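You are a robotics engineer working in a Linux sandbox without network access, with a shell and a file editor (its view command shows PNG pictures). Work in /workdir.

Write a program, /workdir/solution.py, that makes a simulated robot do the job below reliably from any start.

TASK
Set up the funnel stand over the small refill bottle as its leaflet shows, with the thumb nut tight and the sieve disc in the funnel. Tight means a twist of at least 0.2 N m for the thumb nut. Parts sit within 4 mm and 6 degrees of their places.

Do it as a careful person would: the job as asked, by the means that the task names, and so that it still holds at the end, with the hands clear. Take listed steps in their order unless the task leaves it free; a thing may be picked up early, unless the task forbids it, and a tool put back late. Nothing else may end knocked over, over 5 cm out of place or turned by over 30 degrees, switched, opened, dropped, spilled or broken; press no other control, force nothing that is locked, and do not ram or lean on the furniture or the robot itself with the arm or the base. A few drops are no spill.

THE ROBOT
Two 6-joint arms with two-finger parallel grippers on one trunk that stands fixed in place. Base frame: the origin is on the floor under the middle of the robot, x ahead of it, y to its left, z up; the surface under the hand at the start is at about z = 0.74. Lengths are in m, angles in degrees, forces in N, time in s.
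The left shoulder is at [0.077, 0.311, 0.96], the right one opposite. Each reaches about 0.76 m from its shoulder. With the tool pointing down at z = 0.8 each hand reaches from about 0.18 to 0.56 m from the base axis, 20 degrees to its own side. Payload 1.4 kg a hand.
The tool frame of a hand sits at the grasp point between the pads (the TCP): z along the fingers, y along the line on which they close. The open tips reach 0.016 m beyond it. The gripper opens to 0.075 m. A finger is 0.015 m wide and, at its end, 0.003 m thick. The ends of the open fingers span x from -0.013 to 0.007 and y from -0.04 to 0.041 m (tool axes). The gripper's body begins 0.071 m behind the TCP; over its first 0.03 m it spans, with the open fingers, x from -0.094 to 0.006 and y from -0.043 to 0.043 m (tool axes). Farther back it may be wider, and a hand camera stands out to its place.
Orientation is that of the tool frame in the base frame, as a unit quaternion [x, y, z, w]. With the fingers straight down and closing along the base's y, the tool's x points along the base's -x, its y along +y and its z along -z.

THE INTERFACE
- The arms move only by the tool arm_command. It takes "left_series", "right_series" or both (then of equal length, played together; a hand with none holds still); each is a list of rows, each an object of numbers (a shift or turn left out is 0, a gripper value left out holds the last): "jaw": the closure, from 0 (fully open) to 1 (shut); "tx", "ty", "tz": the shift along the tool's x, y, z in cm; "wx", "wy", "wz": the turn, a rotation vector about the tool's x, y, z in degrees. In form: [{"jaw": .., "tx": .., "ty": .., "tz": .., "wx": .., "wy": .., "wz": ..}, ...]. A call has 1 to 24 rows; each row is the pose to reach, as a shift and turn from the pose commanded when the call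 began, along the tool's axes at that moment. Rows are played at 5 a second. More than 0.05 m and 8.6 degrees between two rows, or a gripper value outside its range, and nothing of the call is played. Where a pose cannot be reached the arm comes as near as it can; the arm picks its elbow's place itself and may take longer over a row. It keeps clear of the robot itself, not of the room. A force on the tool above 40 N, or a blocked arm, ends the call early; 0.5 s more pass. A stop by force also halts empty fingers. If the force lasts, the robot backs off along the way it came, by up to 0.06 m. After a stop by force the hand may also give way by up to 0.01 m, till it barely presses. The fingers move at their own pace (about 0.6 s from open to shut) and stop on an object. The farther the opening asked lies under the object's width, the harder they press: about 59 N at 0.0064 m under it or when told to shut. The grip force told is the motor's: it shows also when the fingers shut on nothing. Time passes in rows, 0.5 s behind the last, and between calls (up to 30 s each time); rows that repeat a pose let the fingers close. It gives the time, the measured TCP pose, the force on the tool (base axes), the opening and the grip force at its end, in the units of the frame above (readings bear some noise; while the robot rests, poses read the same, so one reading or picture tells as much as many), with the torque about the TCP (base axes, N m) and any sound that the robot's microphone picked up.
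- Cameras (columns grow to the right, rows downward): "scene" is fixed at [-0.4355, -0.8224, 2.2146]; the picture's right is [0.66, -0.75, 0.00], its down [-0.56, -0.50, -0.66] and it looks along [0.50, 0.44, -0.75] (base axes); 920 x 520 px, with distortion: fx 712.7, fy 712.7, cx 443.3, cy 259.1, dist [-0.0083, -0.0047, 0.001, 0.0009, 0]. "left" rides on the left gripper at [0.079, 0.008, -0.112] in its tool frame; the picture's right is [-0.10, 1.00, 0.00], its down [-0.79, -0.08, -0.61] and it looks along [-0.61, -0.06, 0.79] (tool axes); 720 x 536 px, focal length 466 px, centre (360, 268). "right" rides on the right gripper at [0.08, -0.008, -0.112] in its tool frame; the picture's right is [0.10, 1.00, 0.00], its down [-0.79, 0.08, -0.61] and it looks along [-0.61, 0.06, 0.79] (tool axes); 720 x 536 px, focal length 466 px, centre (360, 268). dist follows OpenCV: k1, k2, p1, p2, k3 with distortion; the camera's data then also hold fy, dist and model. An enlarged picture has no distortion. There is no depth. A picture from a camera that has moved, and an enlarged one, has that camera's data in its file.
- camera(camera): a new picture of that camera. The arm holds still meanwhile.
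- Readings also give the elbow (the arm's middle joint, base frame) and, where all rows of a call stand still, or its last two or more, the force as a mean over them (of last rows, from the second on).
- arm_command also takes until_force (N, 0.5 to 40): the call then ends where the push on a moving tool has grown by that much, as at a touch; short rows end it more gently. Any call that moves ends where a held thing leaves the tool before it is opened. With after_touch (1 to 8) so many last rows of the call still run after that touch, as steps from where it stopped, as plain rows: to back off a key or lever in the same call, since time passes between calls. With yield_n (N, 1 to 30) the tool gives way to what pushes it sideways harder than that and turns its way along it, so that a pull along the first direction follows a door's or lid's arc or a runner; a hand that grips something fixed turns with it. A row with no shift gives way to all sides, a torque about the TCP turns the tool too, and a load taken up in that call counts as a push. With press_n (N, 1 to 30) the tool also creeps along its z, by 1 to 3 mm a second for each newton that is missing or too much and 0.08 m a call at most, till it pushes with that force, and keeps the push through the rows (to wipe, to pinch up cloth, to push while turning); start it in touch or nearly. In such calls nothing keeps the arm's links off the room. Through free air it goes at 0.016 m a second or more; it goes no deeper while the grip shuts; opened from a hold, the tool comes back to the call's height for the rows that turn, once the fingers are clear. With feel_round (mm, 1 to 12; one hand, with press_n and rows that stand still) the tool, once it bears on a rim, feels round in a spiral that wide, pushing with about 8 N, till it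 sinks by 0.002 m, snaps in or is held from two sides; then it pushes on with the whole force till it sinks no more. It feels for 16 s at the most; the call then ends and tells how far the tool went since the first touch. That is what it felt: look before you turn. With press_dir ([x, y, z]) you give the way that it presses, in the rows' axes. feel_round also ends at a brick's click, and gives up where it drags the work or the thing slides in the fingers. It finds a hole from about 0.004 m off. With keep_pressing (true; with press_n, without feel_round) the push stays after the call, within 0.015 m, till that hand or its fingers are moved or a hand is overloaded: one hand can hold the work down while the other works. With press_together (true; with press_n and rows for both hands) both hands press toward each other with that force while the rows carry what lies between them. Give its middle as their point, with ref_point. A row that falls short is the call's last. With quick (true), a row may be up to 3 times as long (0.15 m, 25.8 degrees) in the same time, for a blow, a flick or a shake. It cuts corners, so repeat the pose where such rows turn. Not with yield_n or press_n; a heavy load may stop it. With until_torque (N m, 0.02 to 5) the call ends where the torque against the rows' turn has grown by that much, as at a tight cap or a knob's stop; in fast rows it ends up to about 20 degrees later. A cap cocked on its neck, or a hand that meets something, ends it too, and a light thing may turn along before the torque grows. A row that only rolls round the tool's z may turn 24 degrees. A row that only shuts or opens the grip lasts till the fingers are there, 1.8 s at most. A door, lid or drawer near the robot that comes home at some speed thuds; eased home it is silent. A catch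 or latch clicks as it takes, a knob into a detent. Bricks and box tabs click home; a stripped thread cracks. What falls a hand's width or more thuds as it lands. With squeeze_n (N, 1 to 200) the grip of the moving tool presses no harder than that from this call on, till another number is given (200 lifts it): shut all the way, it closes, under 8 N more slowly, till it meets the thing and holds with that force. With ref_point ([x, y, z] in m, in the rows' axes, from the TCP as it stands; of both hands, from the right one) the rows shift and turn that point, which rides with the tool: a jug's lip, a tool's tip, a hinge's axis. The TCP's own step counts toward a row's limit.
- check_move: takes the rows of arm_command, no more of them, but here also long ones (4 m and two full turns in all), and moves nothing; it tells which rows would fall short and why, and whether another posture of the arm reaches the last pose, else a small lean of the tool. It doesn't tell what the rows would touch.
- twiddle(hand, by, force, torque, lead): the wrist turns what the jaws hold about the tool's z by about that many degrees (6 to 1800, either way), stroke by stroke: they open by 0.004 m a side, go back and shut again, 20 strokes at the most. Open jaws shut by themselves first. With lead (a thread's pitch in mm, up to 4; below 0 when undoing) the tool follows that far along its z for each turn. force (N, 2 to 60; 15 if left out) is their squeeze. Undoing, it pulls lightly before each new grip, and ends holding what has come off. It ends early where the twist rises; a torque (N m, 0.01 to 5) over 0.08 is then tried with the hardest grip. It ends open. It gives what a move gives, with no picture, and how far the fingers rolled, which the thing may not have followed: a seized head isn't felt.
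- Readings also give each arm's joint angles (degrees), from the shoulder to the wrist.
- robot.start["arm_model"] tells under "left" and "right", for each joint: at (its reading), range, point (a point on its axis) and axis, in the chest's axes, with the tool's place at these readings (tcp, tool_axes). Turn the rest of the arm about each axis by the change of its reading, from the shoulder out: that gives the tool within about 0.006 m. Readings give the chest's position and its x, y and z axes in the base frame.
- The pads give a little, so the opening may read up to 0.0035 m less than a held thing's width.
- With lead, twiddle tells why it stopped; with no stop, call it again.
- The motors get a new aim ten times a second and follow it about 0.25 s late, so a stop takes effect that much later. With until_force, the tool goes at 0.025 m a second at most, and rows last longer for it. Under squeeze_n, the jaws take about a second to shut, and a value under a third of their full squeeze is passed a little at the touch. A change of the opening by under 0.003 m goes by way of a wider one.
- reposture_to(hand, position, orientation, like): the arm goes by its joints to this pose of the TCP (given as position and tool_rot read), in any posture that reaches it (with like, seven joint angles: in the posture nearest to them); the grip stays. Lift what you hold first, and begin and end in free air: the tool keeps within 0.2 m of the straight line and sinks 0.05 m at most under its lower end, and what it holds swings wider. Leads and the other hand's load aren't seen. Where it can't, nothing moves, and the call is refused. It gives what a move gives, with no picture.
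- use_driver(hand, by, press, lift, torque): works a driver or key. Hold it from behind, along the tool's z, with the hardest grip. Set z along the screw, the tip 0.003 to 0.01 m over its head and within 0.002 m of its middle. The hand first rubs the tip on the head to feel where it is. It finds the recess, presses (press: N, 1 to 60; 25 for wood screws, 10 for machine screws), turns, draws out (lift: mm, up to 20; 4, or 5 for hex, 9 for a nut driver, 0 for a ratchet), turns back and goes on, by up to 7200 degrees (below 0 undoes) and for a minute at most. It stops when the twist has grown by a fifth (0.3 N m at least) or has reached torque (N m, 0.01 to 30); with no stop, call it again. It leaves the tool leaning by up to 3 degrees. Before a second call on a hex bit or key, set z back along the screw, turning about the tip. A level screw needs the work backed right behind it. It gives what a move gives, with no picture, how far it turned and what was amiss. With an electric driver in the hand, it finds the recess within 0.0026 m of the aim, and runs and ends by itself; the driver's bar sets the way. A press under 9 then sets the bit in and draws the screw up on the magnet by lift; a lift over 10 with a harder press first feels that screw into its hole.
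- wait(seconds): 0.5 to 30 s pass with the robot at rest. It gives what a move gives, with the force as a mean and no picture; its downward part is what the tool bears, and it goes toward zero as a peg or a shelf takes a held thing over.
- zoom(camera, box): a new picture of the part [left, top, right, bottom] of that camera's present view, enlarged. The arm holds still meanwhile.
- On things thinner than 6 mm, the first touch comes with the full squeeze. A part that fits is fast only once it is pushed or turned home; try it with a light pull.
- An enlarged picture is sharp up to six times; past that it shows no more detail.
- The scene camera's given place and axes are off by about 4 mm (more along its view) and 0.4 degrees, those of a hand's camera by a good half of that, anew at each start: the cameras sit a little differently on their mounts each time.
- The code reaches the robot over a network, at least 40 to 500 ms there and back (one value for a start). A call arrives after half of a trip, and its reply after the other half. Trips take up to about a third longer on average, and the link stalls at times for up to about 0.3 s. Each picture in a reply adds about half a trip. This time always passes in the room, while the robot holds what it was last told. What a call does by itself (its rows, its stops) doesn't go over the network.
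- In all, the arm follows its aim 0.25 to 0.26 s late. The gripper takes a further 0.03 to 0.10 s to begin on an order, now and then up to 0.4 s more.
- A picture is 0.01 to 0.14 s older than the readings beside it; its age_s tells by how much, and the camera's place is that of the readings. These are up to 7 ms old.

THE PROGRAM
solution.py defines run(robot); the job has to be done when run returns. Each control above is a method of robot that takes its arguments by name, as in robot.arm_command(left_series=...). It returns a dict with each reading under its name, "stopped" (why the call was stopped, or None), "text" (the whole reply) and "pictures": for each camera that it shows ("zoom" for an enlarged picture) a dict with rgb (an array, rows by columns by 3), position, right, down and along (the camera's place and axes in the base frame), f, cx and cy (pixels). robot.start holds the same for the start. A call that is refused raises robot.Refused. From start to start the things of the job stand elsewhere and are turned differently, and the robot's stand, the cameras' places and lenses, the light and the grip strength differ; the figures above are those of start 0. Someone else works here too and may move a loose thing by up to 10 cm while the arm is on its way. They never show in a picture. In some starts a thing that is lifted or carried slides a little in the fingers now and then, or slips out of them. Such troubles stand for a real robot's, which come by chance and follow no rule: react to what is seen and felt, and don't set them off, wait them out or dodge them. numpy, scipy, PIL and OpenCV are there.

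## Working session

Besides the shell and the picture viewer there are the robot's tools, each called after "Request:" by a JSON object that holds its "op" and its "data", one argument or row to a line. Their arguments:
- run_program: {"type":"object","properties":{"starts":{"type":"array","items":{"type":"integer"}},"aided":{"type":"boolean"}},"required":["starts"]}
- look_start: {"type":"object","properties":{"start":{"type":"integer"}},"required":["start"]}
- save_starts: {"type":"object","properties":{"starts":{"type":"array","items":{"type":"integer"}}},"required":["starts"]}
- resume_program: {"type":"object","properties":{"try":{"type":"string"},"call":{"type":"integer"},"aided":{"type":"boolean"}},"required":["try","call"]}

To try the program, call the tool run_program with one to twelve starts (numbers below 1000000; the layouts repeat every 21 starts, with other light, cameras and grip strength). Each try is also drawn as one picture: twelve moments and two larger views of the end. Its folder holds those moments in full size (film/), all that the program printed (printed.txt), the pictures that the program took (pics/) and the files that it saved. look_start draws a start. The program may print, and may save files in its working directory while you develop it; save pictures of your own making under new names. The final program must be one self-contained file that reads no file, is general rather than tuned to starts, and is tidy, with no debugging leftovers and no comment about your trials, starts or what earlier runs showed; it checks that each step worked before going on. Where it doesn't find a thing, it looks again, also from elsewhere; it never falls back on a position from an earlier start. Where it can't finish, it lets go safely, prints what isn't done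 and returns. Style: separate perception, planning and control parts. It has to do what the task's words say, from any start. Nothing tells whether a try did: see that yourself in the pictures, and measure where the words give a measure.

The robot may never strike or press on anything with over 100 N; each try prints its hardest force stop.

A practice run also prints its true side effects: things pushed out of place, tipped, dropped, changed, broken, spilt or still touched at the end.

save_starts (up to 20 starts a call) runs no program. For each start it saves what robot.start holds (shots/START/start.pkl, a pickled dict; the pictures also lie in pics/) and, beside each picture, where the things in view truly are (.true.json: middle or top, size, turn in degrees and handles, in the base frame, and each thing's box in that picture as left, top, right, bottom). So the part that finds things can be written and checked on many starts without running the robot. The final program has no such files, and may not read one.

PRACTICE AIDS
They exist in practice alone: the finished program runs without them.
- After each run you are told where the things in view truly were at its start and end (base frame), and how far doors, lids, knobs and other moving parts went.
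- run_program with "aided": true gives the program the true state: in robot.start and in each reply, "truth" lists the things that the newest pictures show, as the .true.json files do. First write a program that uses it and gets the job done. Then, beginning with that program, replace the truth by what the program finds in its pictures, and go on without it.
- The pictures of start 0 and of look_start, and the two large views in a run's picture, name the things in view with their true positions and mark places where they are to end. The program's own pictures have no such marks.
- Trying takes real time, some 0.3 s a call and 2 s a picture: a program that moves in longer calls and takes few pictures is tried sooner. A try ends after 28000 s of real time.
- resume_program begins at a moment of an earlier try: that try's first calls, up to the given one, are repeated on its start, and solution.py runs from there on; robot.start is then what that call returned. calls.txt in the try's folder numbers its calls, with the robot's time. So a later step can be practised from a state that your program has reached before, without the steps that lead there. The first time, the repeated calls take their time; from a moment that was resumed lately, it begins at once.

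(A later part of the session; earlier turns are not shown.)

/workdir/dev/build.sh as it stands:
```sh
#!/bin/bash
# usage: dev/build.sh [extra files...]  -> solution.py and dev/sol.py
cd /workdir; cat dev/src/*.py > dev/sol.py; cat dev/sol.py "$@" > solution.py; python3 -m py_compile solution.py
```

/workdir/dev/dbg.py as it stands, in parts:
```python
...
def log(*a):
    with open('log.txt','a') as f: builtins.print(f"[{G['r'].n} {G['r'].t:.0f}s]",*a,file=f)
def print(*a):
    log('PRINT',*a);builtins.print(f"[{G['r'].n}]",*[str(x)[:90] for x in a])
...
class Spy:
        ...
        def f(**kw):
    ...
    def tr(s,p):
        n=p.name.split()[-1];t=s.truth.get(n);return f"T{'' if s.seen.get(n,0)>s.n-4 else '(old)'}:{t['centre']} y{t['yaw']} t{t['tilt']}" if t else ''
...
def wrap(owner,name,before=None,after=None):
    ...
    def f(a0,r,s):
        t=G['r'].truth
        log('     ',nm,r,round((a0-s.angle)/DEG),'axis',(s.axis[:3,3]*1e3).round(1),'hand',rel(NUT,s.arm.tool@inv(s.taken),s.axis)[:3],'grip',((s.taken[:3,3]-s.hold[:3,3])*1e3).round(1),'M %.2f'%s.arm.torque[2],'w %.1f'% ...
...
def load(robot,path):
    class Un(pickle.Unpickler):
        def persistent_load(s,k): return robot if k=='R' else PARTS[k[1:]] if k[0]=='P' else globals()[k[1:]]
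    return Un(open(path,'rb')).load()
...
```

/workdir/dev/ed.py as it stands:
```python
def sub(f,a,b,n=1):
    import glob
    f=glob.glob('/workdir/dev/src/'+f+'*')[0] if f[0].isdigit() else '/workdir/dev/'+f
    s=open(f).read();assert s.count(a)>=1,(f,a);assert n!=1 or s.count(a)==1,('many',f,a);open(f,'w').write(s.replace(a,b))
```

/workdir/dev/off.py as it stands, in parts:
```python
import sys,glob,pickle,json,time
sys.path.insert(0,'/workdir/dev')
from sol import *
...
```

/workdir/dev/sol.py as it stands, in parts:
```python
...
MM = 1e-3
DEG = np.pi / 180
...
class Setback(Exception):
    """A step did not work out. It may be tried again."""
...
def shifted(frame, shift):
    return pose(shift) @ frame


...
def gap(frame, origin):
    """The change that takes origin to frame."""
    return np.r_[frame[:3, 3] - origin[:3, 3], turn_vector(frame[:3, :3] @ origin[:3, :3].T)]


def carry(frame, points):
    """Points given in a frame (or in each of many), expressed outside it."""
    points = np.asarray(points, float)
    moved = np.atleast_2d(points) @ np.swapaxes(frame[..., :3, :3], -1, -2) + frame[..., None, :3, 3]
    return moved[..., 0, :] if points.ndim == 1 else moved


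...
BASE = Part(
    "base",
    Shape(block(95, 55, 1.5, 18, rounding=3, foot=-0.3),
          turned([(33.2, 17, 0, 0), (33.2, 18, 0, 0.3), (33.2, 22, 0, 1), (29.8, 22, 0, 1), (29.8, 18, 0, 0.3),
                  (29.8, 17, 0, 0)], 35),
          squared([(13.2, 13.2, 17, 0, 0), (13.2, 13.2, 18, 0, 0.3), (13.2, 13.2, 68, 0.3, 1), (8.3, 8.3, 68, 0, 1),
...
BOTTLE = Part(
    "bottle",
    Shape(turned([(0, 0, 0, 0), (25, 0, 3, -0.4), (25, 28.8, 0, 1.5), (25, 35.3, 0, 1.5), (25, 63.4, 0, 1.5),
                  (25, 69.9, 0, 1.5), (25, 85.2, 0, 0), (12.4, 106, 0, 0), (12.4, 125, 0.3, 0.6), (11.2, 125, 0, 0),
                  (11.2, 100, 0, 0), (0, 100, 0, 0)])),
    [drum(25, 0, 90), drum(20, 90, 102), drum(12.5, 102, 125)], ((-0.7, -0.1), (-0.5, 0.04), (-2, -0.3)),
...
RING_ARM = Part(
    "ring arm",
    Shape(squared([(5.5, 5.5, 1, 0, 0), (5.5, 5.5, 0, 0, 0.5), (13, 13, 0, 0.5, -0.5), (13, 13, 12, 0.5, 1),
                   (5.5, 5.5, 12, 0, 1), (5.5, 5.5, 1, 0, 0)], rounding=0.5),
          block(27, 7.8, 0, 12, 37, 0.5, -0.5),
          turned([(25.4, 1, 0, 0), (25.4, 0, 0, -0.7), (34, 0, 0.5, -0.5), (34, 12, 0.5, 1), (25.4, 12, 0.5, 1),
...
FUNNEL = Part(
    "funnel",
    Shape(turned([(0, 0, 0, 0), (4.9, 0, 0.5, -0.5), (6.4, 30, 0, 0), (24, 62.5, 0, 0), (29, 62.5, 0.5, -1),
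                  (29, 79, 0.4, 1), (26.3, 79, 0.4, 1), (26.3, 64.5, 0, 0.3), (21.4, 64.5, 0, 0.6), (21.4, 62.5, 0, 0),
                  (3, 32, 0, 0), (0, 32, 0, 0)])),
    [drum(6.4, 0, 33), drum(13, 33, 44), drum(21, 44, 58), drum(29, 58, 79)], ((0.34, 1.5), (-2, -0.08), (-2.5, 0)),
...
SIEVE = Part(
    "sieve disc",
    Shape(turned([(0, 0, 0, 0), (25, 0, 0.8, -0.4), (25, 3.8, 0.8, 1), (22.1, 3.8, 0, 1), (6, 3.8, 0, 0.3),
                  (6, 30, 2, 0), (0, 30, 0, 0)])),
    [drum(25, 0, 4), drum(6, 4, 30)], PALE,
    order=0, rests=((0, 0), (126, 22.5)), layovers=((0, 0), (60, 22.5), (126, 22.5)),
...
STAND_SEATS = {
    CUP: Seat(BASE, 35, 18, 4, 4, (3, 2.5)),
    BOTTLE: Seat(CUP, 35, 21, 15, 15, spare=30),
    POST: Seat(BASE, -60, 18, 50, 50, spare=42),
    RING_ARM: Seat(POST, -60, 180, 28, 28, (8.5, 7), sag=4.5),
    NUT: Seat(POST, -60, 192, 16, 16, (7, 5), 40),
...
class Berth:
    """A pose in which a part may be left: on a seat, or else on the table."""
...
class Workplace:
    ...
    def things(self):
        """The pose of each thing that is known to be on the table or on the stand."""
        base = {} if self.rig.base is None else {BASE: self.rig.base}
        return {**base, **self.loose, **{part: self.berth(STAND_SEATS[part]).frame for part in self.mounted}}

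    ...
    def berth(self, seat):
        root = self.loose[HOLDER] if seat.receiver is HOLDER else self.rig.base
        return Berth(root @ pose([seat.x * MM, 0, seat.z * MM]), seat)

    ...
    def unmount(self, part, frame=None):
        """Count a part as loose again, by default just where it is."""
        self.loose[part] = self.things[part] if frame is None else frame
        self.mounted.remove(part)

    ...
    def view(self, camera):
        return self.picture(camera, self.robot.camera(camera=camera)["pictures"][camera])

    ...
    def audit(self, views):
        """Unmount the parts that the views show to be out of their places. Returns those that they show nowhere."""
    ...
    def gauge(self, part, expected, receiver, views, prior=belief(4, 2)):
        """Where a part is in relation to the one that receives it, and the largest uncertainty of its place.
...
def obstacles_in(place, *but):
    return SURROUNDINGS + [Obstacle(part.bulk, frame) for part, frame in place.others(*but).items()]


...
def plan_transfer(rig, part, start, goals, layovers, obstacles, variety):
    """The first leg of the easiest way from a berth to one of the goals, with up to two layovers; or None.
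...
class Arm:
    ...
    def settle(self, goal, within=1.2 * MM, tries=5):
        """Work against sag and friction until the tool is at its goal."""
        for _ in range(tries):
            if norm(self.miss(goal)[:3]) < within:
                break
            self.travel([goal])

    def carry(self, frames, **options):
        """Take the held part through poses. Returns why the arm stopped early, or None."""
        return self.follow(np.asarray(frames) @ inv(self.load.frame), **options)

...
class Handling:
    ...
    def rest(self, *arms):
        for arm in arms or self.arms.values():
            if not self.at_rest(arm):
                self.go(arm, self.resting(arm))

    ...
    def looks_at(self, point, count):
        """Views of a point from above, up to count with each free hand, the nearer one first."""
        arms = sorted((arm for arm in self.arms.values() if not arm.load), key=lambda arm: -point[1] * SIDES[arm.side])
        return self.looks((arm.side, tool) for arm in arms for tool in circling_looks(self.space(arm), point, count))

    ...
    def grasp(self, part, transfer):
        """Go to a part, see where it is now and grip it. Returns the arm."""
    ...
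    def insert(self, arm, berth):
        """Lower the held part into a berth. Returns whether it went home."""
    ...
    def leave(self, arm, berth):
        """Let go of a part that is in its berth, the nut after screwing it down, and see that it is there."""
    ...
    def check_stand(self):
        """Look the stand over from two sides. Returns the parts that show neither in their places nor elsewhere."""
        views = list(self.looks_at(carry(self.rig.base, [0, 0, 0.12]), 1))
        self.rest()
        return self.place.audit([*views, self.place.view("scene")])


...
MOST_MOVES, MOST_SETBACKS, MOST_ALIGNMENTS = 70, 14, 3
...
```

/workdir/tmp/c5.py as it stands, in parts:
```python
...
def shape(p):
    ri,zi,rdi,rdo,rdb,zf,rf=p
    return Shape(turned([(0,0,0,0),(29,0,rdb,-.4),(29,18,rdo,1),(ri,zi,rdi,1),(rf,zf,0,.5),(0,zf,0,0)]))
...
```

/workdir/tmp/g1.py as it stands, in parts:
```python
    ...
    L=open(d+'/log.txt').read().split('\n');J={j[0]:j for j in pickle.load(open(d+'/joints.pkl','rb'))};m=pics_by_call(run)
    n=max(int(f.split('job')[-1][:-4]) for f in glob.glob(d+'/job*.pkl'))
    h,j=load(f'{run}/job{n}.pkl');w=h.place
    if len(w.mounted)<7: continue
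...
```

```bash
cd /workdir && cat > tmp/e1.py <<'EOF'
import sys;sys.path.insert(0,'dev')
from ed import sub
sub('55','''def plan_step(place''','''def plan_adjustment(place, part, frame):
    """How to grip a mounted part that has a pose a little off its place."""
    goals = [Berth(place.things[part])]
    transfer = plan_transfer(place.rig, part, Berth(frame), goals, [], obstacles_in(place, part), 0)
    if transfer is None:
        raise Setback(f"there is no way to set the {part.name} right")
    return transfer


def plan_step(place''')
sub('70','''        transfer = plan_transfer(self.rig, RING_ARM, Berth(frame), [Berth(home)], [], obstacles_in(place, RING_ARM), 0)
        if transfer is None:
            raise Setback("there is no way to turn the ring arm straight")
''','''        transfer = plan_adjustment(place, RING_ARM, frame)
''')
sub('70','''    def check_stand(self):
        """Look the stand over from two sides. Returns the parts that show neither in their places nor elsewhere."""
        views = list(self.looks_at(carry(self.rig.base, [0, 0, 0.12]), 1))
        self.rest()
        return self.place.audit([*views, self.place.view("scene")])
''','''    def look_over(self):
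        """Views of the stand from above, one with each hand. The hands end at rest."""
        views = list(self.looks_at(carry(self.rig.base, [0, 0, 0.12]), 1))
        self.rest()
        return views

    def centre_sieve(self, views):
        """If views show the sieve disc to be off the bottle's axis, slide it there. Returns whether that was needed."""
        place = self.place
        frame, doubt = place.gauge(SIEVE, place.things[SIEVE], BASE, views)
        offset = gap(frame, place.things[BOTTLE])[:3] * [1, 1, 0]
        if doubt > MOST_OFFSET or norm(offset) < MOST_OFFSET:
            return False
        transfer = plan_adjustment(place, SIEVE, frame)
        place.unmount(SIEVE, frame)
        arm = self.grasp(SIEVE, transfer)
        try:
            arm.settle(shifted(arm.tool, -offset), MM, 2)
        finally:
            if arm.load:
                self.leave(arm, place.berth(STAND_SEATS[SIEVE]))
        return True
''')
sub('70','''POST_RETURN = 0.7 * DEG     # how far the post comes back from there once it is loaded
''','''POST_RETURN = 0.7 * DEG     # how far the post comes back from there once it is loaded
MOST_OFFSET = 3 * MM        # of the sieve disc, at which the play of all the parts under it adds up
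''')
sub('80','MOST_MOVES, MOST_SETBACKS, MOST_ALIGNMENTS = 70, 14, 3','MOST_MOVES, MOST_SETBACKS, MOST_ALIGNMENTS, MOST_CENTRINGS = 70, 14, 3, 2')
sub('80','''        self.setbacks, self.alignments, self.straight, self.checked = 0, 0, False, False
''','''        self.setbacks = self.alignments = self.checks = 0
        self.straight = self.checked = False
''')
sub('80','''    def move(self):
        """Do the next''','''    def check(self):
        """Look the finished stand over. After anything has been set right, it is looked over again."""
        views = self.handling.look_over()
        for part in self.place.audit([*views, self.place.view("scene")]):
            print(f"The {part.name} does not show in its place.")
        if not self.undone:
            self.checks += 1
            self.checked = self.checks > MOST_CENTRINGS or not self.handling.centre_sieve(views)

    def move(self):
        """Do the next''')
sub('80','''            for part in self.handling.check_stand():
                print(f"The {part.name} does not show in its place.")
            self.checked = not self.undone
''','''            self.check()
''')
EOF
python3 tmp/e1.py; cat > tmp/fd.py <<'EOF'

# harness: force the centring of the sieve
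_cs=Handling.centre_sieve
def cs(h,views):
    w=h.place;G['part']='disc';f,sd=w.gauge(SIEVE,w.things[SIEVE],BASE,views);off=gap(f,w.things[BOTTLE])[:2]*1e3
    log('CENTRE',off,'sd %.1f'%(sd*1e3),G['r'].tr(SIEVE),G['r'].tr(FUNNEL),G['r'].tr(RING_ARM),G['r'].tr(BASE))
    g=globals();old=g['norm']
    if sd<.003: g['norm']=lambda v,*a,**k:(g.__setitem__('norm',old),1.)[1] if np.shape(v)==(3,) and v[2]==0 and np.allclose(v[:2]*1e3,off) else old(v,*a,**k)
    try: return _cs(h,views)
    finally: g['norm']=old
Handling.centre_sieve=cs
wrap(Arm,'settle',lambda a,*x:a.tool,lambda t,r,a,goal,*x:a.load and a.load.part is SIEVE and len(x)==2 and x[1]==2 and x[0]==MM and log('SLID want',gap(goal,t)[:3]*1e3,'got',gap(a.tool,t)*U,G['r'].tr(SIEVE),G['r'].tr(FUNNEL)))
wrap(Handling,'look_over',None,lambda _,r,h:log('OVER',len(r),G['r'].tr(SIEVE),G['r'].tr(FUNNEL),G['r'].tr(RING_ARM),G['r'].tr(BASE)))
EOF
dev/build.sh dev/dbg.py tmp/fd.py; awk 'length>120' dev/sol.py; cat > tmp/g2.py <<'EOF'
import sys;sys.path.insert(0,'/workdir/dev')
from off import *
for d in sorted(glob.glob('/workdir/runs/04[567]_*'))[::2]:
    run=d.split('/')[-1];n=max(int(f.split('job')[-1][:-4]) for f in glob.glob(d+'/job*.pkl'))
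    h,j=load(f'{run}/job{n}.pkl');w=h.place
    if len(w.mounted)<7: continue
    t=plan_adjustment(w,SIEVE,shifted(w.things[SIEVE],[.003,0,.002]));T=t.start@t.hold
    print(run,t.side,SIEVE.grips.index(t.grip),'lean %.0f c %.2f'%(np.arcsin(-T[2,0])/DEG,t.cost))
EOF
python3 tmp/g2.py
```

```text
045_start212 right 0 lean 30 c 0.07
045_start214 right 0 lean 23 c 0.00
045_start216 right 0 lean 37 c 0.23
045_start218 right 0 lean 22 c 0.00
045_start220 left 0 lean 30 c 0.07
045_start229 right 0 lean 22 c 0.01
046_start221 right 0 lean 23 c 0.07
046_start226 left 0 lean 30 c 0.07
046_start228 right 0 lean 23 c 0.02
046_start232 right 0 lean 30 c 0.07
046_start241 left 0 lean 30 c 0.07
047_start320 right 0 lean 22 c 0.02
047_start322 right 0 lean 23 c 0.03
047_start324 right 0 lean 23 c 0.00
047_start326 right 0 lean 30 c 0.08
047_start329 right 0 lean 30 c 0.08
047_start331 left 0 lean 30 c 0.07
```

Request:
{"op": "run_program", "data": {
  "starts": [333,334,335,336,337,339,340,342,343,346,349,352],
  "aided": true
}}

```text
start 333: the program ran to its end; ended at 1185 s after 614 calls; force stops 0; side effects: none; picture: runs/050_start333/film.png
truly, at the start (base frame, m): drip cup middle [0.306, -0.076, 0.749], turned -132.0 degrees; small refill bottle middle [0.269, -0.25, 0.802], turned -116.0 degrees; square post middle [0.532, 0.162, 0.849], turned -81.0 degrees; ring arm middle [0.287, 0.068, 0.746], turned 132.0 degrees; small orange funnel middle [0.309, 0.204, 0.779], turned 0.0 degrees; sieve disc middle [0.455, -0.369, 0.755], turned 41.0 degrees; thumb nut middle [0.584, 0.087, 0.747], turned -103.0 degrees; funnel holder middle [0.524, 0.211, 0.78], turned -81.0 degrees; funnel stand base middle [0.47, -0.05, 0.774], turned -90.0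 degrees
truly, at the end (base frame, m): drip cup middle [0.471, -0.085, 0.767], turned 161.0 degrees; small refill bottle middle [0.472, -0.084, 0.823], turned -40.0 degrees; square post middle [0.47, 0.009, 0.853], turned -90.0 degrees; ring arm middle [0.47, -0.049, 0.926], turned -90.0 degrees; small orange funnel middle [0.47, -0.085, 0.909], turned -57.0 degrees; sieve disc middle [0.471, -0.085, 0.949], turned 161.0 degrees; thumb nut middle [0.47, 0.009, 0.94], turned 167.0 degrees; funnel holder middle [0.524, 0.211, 0.78], turned -81.0 degrees
[54] Setback: the drip cup is not where it was.
[614] The funnel stand is set up.
calls 614 time 1185 cpu 79

start 334: the program ran to its end; ended at 1144 s after 599 calls; force stops 0; side effects: none; picture: runs/050_start334/film.png
truly, at the start (base frame, m): drip cup middle [0.406, 0.113, 0.749], turned -76.0 degrees; small refill bottle middle [0.364, -0.181, 0.802], turned -175.0 degrees; square post middle [0.539, 0.119, 0.849], turned -107.0 degrees; ring arm middle [0.285, 0.169, 0.746], turned 127.0 degrees; small orange funnel middle [0.391, 0.249, 0.779], turned -50.0 degrees; sieve disc middle [0.527, -0.363, 0.755], turned 111.0 degrees; thumb nut middle [0.234, -0.074, 0.747], turned -88.0 degrees; funnel holder middle [0.553, 0.167, 0.78], turned -107.0 degrees; funnel stand base middle [0.47, -0.05, 0.774], turned -90.0 degrees
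truly, at the end (base frame, m): drip cup middle [0.47, -0.085, 0.767], turned -148.0 degrees; small refill bottle middle [0.471, -0.084, 0.823], turned -115.0 degrees; square post middle [0.47, 0.009, 0.853], turned -90.0 degrees; ring arm middle [0.471, -0.049, 0.926], turned -90.0 degrees; small orange funnel middle [0.47, -0.085, 0.909], turned -139.0 degrees; sieve disc middle [0.47, -0.084, 0.949], turned -160.0 degrees; thumb nut middle [0.47, 0.009, 0.94], turned -67.0 degrees
[57] Setback: the drip cup is not where it was.
[223] Setback: the thumb nut is not where it was.
[599] The funnel stand is set up.
calls 599 time 1144 cpu 97

start 335: the program ran to its end; ended at 1106 s after 545 calls; force stops 0; side effects: none; picture: runs/050_start335/film.png
truly, at the start (base frame, m): drip cup middle [0.414, -0.21, 0.749], turned -23.0 degrees; small refill bottle middle [0.547, -0.246, 0.802], turned 73.0 degrees; square post middle [0.564, 0.147, 0.849], turned -82.0 degrees; ring arm middle [0.387, 0.224, 0.746], turned 54.0 degrees; small orange funnel middle [0.571, 0.326, 0.779], turned -146.0 degrees; sieve disc middle [0.236, -0.217, 0.755], turned -174.0 degrees; thumb nut middle [0.363, 0.017, 0.747], turned 9.0 degrees; funnel stand base middle [0.47, -0.05, 0.774], turned -90.0 degrees
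truly, at the end (base frame, m): drip cup middle [0.47, -0.084, 0.767], turned 40.0 degrees; small refill bottle middle [0.471, -0.084, 0.823], turned 103.0 degrees; square post middle [0.47, 0.009, 0.853], turned -90.0 degrees; ring arm middle [0.47, -0.049, 0.926], turned -90.0 degrees; small orange funnel middle [0.47, -0.085, 0.909], turned 124.0 degrees; sieve disc middle [0.47, -0.084, 0.949], turned 111.0 degrees; thumb nut middle [0.47, 0.009, 0.94], turned 26.0 degrees; funnel holder middle [0.556, 0.197, 0.78], turned -82.0 degrees
[545] The funnel stand is set up.
calls 545 time 1105 cpu 70

start 336: the program ran to its end; ended at 1444 s after 608 calls; force stops 0; side effects: none; picture: runs/050_start336/film.png
truly, at the start (base frame, m): drip cup middle [0.567, -0.464, 0.749], turned -38.0 degrees; small refill bottle middle [0.524, -0.285, 0.802], turned 33.0 degrees; square post middle [0.573, 0.097, 0.849], turned -66.0 degrees; ring arm middle [0.319, 0.047, 0.746], turned -179.0 degrees; small orange funnel middle [0.433, 0.21, 0.779], turned -97.0 degrees; sieve disc middle [0.292, -0.236, 0.755], turned -166.0 degrees; thumb nut middle [0.37, 0.231, 0.747], turned -61.0 degrees; funnel stand base middle [0.52, -0.1, 0.774], turned -90.0 degrees; funnel holder middle [0.553, 0.142, 0.78], turned -66.0 degrees
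truly, at the end (base frame, m): drip cup middle [0.519, -0.135, 0.767], turned 37.0 degrees; small refill bottle middle [0.519, -0.135, 0.823], turned 63.0 degrees; square post middle [0.52, -0.041, 0.853], turned -90.0 degrees; ring arm middle [0.52, -0.099, 0.926], turned -90.0 degrees; small orange funnel middle [0.519, -0.135, 0.909], turned -64.0 degrees; sieve disc middle [0.519, -0.134, 0.949], turned 133.0 degrees; thumb nut middle [0.52, -0.041, 0.94], turned -118.0 degrees
[471] Setback: the funnel is not where it was.
[608] The funnel stand is set up.
calls 608 time 1443 cpu 81

start 337: the program ran to its end; ended at 1416 s after 594 calls; force stops 0; side effects: none; picture: runs/050_start337/film.png
truly, at the start (base frame, m): drip cup middle [0.292, 0.0, 0.749], turned 112.0 degrees; small refill bottle middle [0.27, -0.125, 0.802], turned 117.0 degrees; square post middle [0.512, 0.251, 0.849], turned -83.0 degrees; ring arm middle [0.294, 0.173, 0.746], turned -111.0 degrees; small orange funnel middle [0.364, 0.249, 0.779], turned 73.0 degrees; sieve disc middle [0.406, -0.206, 0.755], turned -53.0 degrees; thumb nut middle [0.597, 0.166, 0.747], turned -99.0 degrees; funnel holder middle [0.506, 0.3, 0.78], turned -83.0 degrees; funnel stand base middle [0.47, 0.0, 0.774], turned -90.0 degrees
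truly, at the end (base frame, m): drip cup middle [0.471, -0.035, 0.767], turned 36.0 degrees; small refill bottle middle [0.471, -0.035, 0.823], turned 42.0 degrees; square post middle [0.47, 0.059, 0.853], turned -90.0 degrees; ring arm middle [0.47, 0.001, 0.926], turned -90.0 degrees; small orange funnel middle [0.47, -0.036, 0.909], turned 45.0 degrees; sieve disc middle [0.469, -0.035, 0.949], turned 21.0 degrees; thumb nut middle [0.47, 0.059, 0.94], turned -156.0 degrees; funnel holder middle [0.504, 0.3, 0.78], turned -84.0 degrees
[594] The funnel stand is set up.
calls 594 time 1415 cpu 69

start 339: the program ran to its end; ended at 1078 s after 528 calls; force stops 0; side effects: none; picture: runs/050_start339/film.png
truly, at the start (base frame, m): drip cup middle [0.403, -0.156, 0.749], turned 159.0 degrees; small refill bottle middle [0.427, -0.366, 0.802], turned 73.0 degrees; square post middle [0.628, 0.014, 0.849], turned -93.0 degrees; ring arm middle [0.496, 0.077, 0.746], turned 79.0 degrees; small orange funnel middle [0.518, 0.21, 0.779], turned -115.0 degrees; sieve disc middle [0.508, -0.342, 0.755], turned 70.0 degrees; thumb nut middle [0.591, -0.379, 0.747], turned -56.0 degrees
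truly, at the end (base frame, m): drip cup middle [0.57, -0.234, 0.767], turned 85.0 degrees; small refill bottle middle [0.57, -0.233, 0.823], turned 149.0 degrees; square post middle [0.57, -0.141, 0.853], turned -90.0 degrees; ring arm middle [0.57, -0.199, 0.926], turned -91.0 degrees; small orange funnel middle [0.57, -0.235, 0.909], turned 132.0 degrees; sieve disc middle [0.571, -0.235, 0.949], turned 10.0 degrees; thumb nut middle [0.57, -0.141, 0.94], turned -31.0 degrees
[450] Setback: the funnel is not where it was.
[528] The funnel stand is set up.
calls 528 time 1077 cpu 175

start 340: the program ran to its end; ended at 1287 s after 589 calls; force stops 0; side effects: none; picture: runs/050_start340/film.png
truly, at the start (base frame, m): drip cup middle [0.311, -0.179, 0.749], turned 148.0 degrees; small refill bottle middle [0.205, -0.448, 0.802], turned 176.0 degrees; square post middle [0.655, 0.021, 0.849], turned -155.0 degrees; ring arm middle [0.403, 0.004, 0.746], turned -144.0 degrees; small orange funnel middle [0.465, 0.054, 0.779], turned -84.0 degrees; sieve disc middle [0.424, -0.298, 0.755], turned -3.0 degrees; thumb nut middle [0.616, -0.18, 0.747], turned 38.0 degrees; funnel stand base middle [0.509, -0.156, 0.774], turned -135.0 degrees
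truly, at the end (base frame, m): drip cup middle [0.485, -0.18, 0.767], turned 87.0 degrees; small refill bottle middle [0.485, -0.179, 0.823], turned -163.0 degrees; square post middle [0.551, -0.114, 0.853], turned -135.0 degrees; ring arm middle [0.51, -0.155, 0.926], turned -135.0 degrees; small orange funnel middle [0.485, -0.18, 0.909], turned -68.0 degrees; sieve disc middle [0.485, -0.179, 0.949], turned -64.0 degrees; thumb nut middle [0.551, -0.114, 0.94], turned -36.0 degrees
[589] The funnel stand is set up.
calls 589 time 1287 cpu 73

start 342: the program ran to its end; ended at 1435 s after 702 calls; force stops 0; side effects: none; picture: runs/050_start342/film.png
truly, at the start (base frame, m): drip cup middle [0.477, -0.298, 0.749], turned 65.0 degrees; small refill bottle middle [0.367, -0.161, 0.802], turned 109.0 degrees; square post middle [0.67, 0.131, 0.849], turned -53.0 degrees; ring arm middle [0.487, 0.244, 0.746], turned 105.0 degrees; small orange funnel middle [0.45, 0.288, 0.791], turned 28.0 degrees; sieve disc middle [0.63, -0.248, 0.755], turned -23.0 degrees; thumb nut middle [0.506, 0.101, 0.747], turned 28.0 degrees; funnel holder middle [0.64, 0.171, 0.78], turned -53.0 degrees; funnel stand base middle [0.57, -0.05, 0.774], turned -90.0 degrees
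truly, at the end (base frame, m): drip cup middle [0.569, -0.085, 0.767], turned 153.0 degrees; small refill bottle middle [0.568, -0.085, 0.823], turned 19.0 degrees; square post middle [0.57, 0.009, 0.853], turned 0.0 degrees; ring arm middle [0.57, -0.049, 0.926], turned -90.0 degrees; small orange funnel middle [0.57, -0.085, 0.909], turned -96.0 degrees; sieve disc middle [0.571, -0.085, 0.949], turned 39.0 degrees; thumb nut middle [0.57, 0.009, 0.94], turned -73.0 degrees
[577] Setback: the sieve disc is not where it was.
[589] Setback: the sieve disc cannot be put there as it is held.
[702] The funnel stand is set up.
calls 702 time 1434 cpu 85

start 343: the program ran to its end; ended at 1290 s after 632 calls; force stops 0; side effects: none; picture: runs/050_start343/film.png
truly, at the start (base frame, m): drip cup middle [0.312, -0.021, 0.749], turned -117.0 degrees; small refill bottle middle [0.349, -0.147, 0.802], turned 163.0 degrees; square post middle [0.553, 0.151, 0.849], turned -69.0 degrees; ring arm middle [0.306, 0.188, 0.746], turned 78.0 degrees; small orange funnel middle [0.575, -0.043, 0.779], turned -15.0 degrees; sieve disc middle [0.49, -0.375, 0.755], turned 71.0 degrees; thumb nut middle [0.346, -0.245, 0.747], turned 113.0 degrees; funnel stand base middle [0.47, -0.05, 0.774], turned -90.0 degrees; funnel holder middle [0.535, 0.197, 0.78], turned -69.0 degrees
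truly, at the end (base frame, m): drip cup middle [0.469, -0.086, 0.767], turned -41.0 degrees; small refill bottle middle [0.47, -0.085, 0.823], turned 104.0 degrees; square post middle [0.47, 0.009, 0.853], turned -90.0 degrees; ring arm middle [0.47, -0.049, 0.926], turned -90.0 degrees; small orange funnel middle [0.471, -0.086, 0.909], turned 0.0 degrees; sieve disc middle [0.47, -0.085, 0.949], turned 178.0 degrees; thumb nut middle [0.47, 0.009, 0.94], turned 173.0 degrees; funnel holder middle [0.535, 0.197, 0.78], turned -69.0 degrees
[632] The funnel stand is set up.
calls 632 time 1289 cpu 80

start 346: the program ran to its end; ended at 1305 s after 601 calls; force stops 0; side effects: none; picture: runs/050_start346/film.png
truly, at the start (base frame, m): drip cup middle [0.562, -0.18, 0.749], turned 90.0 degrees; small refill bottle middle [0.291, -0.162, 0.802], turned -168.0 degrees; square post middle [0.516, 0.271, 0.849], turned -93.0 degrees; ring arm middle [0.302, 0.23, 0.746], turned 163.0 degrees; small orange funnel middle [0.339, 0.28, 0.779], turned -110.0 degrees; sieve disc middle [0.378, -0.143, 0.755], turned -79.0 degrees; thumb nut middle [0.336, 0.107, 0.747], turned 6.0 degrees; funnel holder middle [0.519, 0.321, 0.78], turned -93.0 degrees; funnel stand base middle [0.47, 0.05, 0.774], turned -90.0 degrees
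truly, at the end (base frame, m): drip cup middle [0.47, 0.015, 0.767], turned 119.0 degrees; small refill bottle middle [0.469, 0.015, 0.823], turned 134.0 degrees; square post middle [0.47, 0.109, 0.853], turned -90.0 degrees; ring arm middle [0.471, 0.051, 0.926], turned -89.0 degrees; small orange funnel middle [0.471, 0.015, 0.909], turned 100.0 degrees; sieve disc middle [0.471, 0.015, 0.949], turned -33.0 degrees; thumb nut middle [0.47, 0.109, 0.94], turned -95.0 degrees; funnel holder middle [0.518, 0.321, 0.78], turned -94.0 degrees
[601] The funnel stand is set up.
calls 601 time 1304 cpu 83

start 349: the program ran to its end; ended at 1047 s after 560 calls; force stops 0; side effects: none; picture: runs/050_start349/film.png
truly, at the start (base frame, m): drip cup middle [0.397, -0.29, 0.749], turned -87.0 degrees; small refill bottle middle [0.312, -0.379, 0.802], turned 45.0 degrees; square post middle [0.697, 0.018, 0.849], turned -118.0 degrees; ring arm middle [0.515, 0.166, 0.746], turned 29.0 degrees; small orange funnel middle [0.479, 0.009, 0.779], turned -66.0 degrees; sieve disc middle [0.293, -0.17, 0.755], turned 111.0 degrees; thumb nut middle [0.393, -0.138, 0.747], turned -147.0 degrees; funnel stand base middle [0.509, -0.156, 0.774], turned -135.0 degrees; funnel stand leaflet middle [0.699, -0.346, 0.873], turned -135.0 degrees
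truly, at the end (base frame, m): drip cup middle [0.485, -0.181, 0.767], turned -26.0 degrees; small refill bottle middle [0.486, -0.18, 0.823], turned 135.0 degrees; square post middle [0.551, -0.113, 0.853], turned -135.0 degrees; ring arm middle [0.51, -0.155, 0.926], turned -135.0 degrees; small orange funnel middle [0.483, -0.18, 0.909], turned -98.0 degrees; sieve disc middle [0.484, -0.178, 0.949], turned 37.0 degrees; thumb nut middle [0.55, -0.114, 0.94], turned -125.0 degrees
[560] The funnel stand is set up.
calls 560 time 1047 cpu 77

start 352: the program ran to its end; ended at 1227 s after 665 calls; force stops 0; side effects: none; picture: runs/050_start352/film.png
truly, at the start (base frame, m): drip cup middle [0.517, -0.199, 0.749], turned 113.0 degrees; small refill bottle middle [0.526, -0.052, 0.802], turned 111.0 degrees; square post middle [0.49, 0.365, 0.849], turned -119.0 degrees; ring arm middle [0.364, 0.289, 0.746], turned 110.0 degrees; small orange funnel middle [0.368, 0.218, 0.779], turned -51.0 degrees; sieve disc middle [0.393, -0.116, 0.755], turned 172.0 degrees; thumb nut middle [0.364, 0.127, 0.747], turned -66.0 degrees; funnel holder middle [0.514, 0.409, 0.78], turned -119.0 degrees; funnel stand base middle [0.52, 0.1, 0.774], turned -90.0 degrees
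truly, at the end (base frame, m): drip cup middle [0.521, 0.065, 0.767], turned -158.0 degrees; small refill bottle middle [0.522, 0.064, 0.823], turned 157.0 degrees; square post middle [0.52, 0.159, 0.853], turned 180.0 degrees; ring arm middle [0.521, 0.101, 0.926], turned -89.0 degrees; small orange funnel middle [0.521, 0.065, 0.909], turned -37.0 degrees; sieve disc middle [0.521, 0.066, 0.949], turned -144.0 degrees; thumb nut middle [0.52, 0.159, 0.94], turned -29.0 degrees; funnel holder middle [0.514, 0.409, 0.78], turned -119.0 degrees
[665] The funnel stand is set up.
calls 665 time 1227 cpu 77
```

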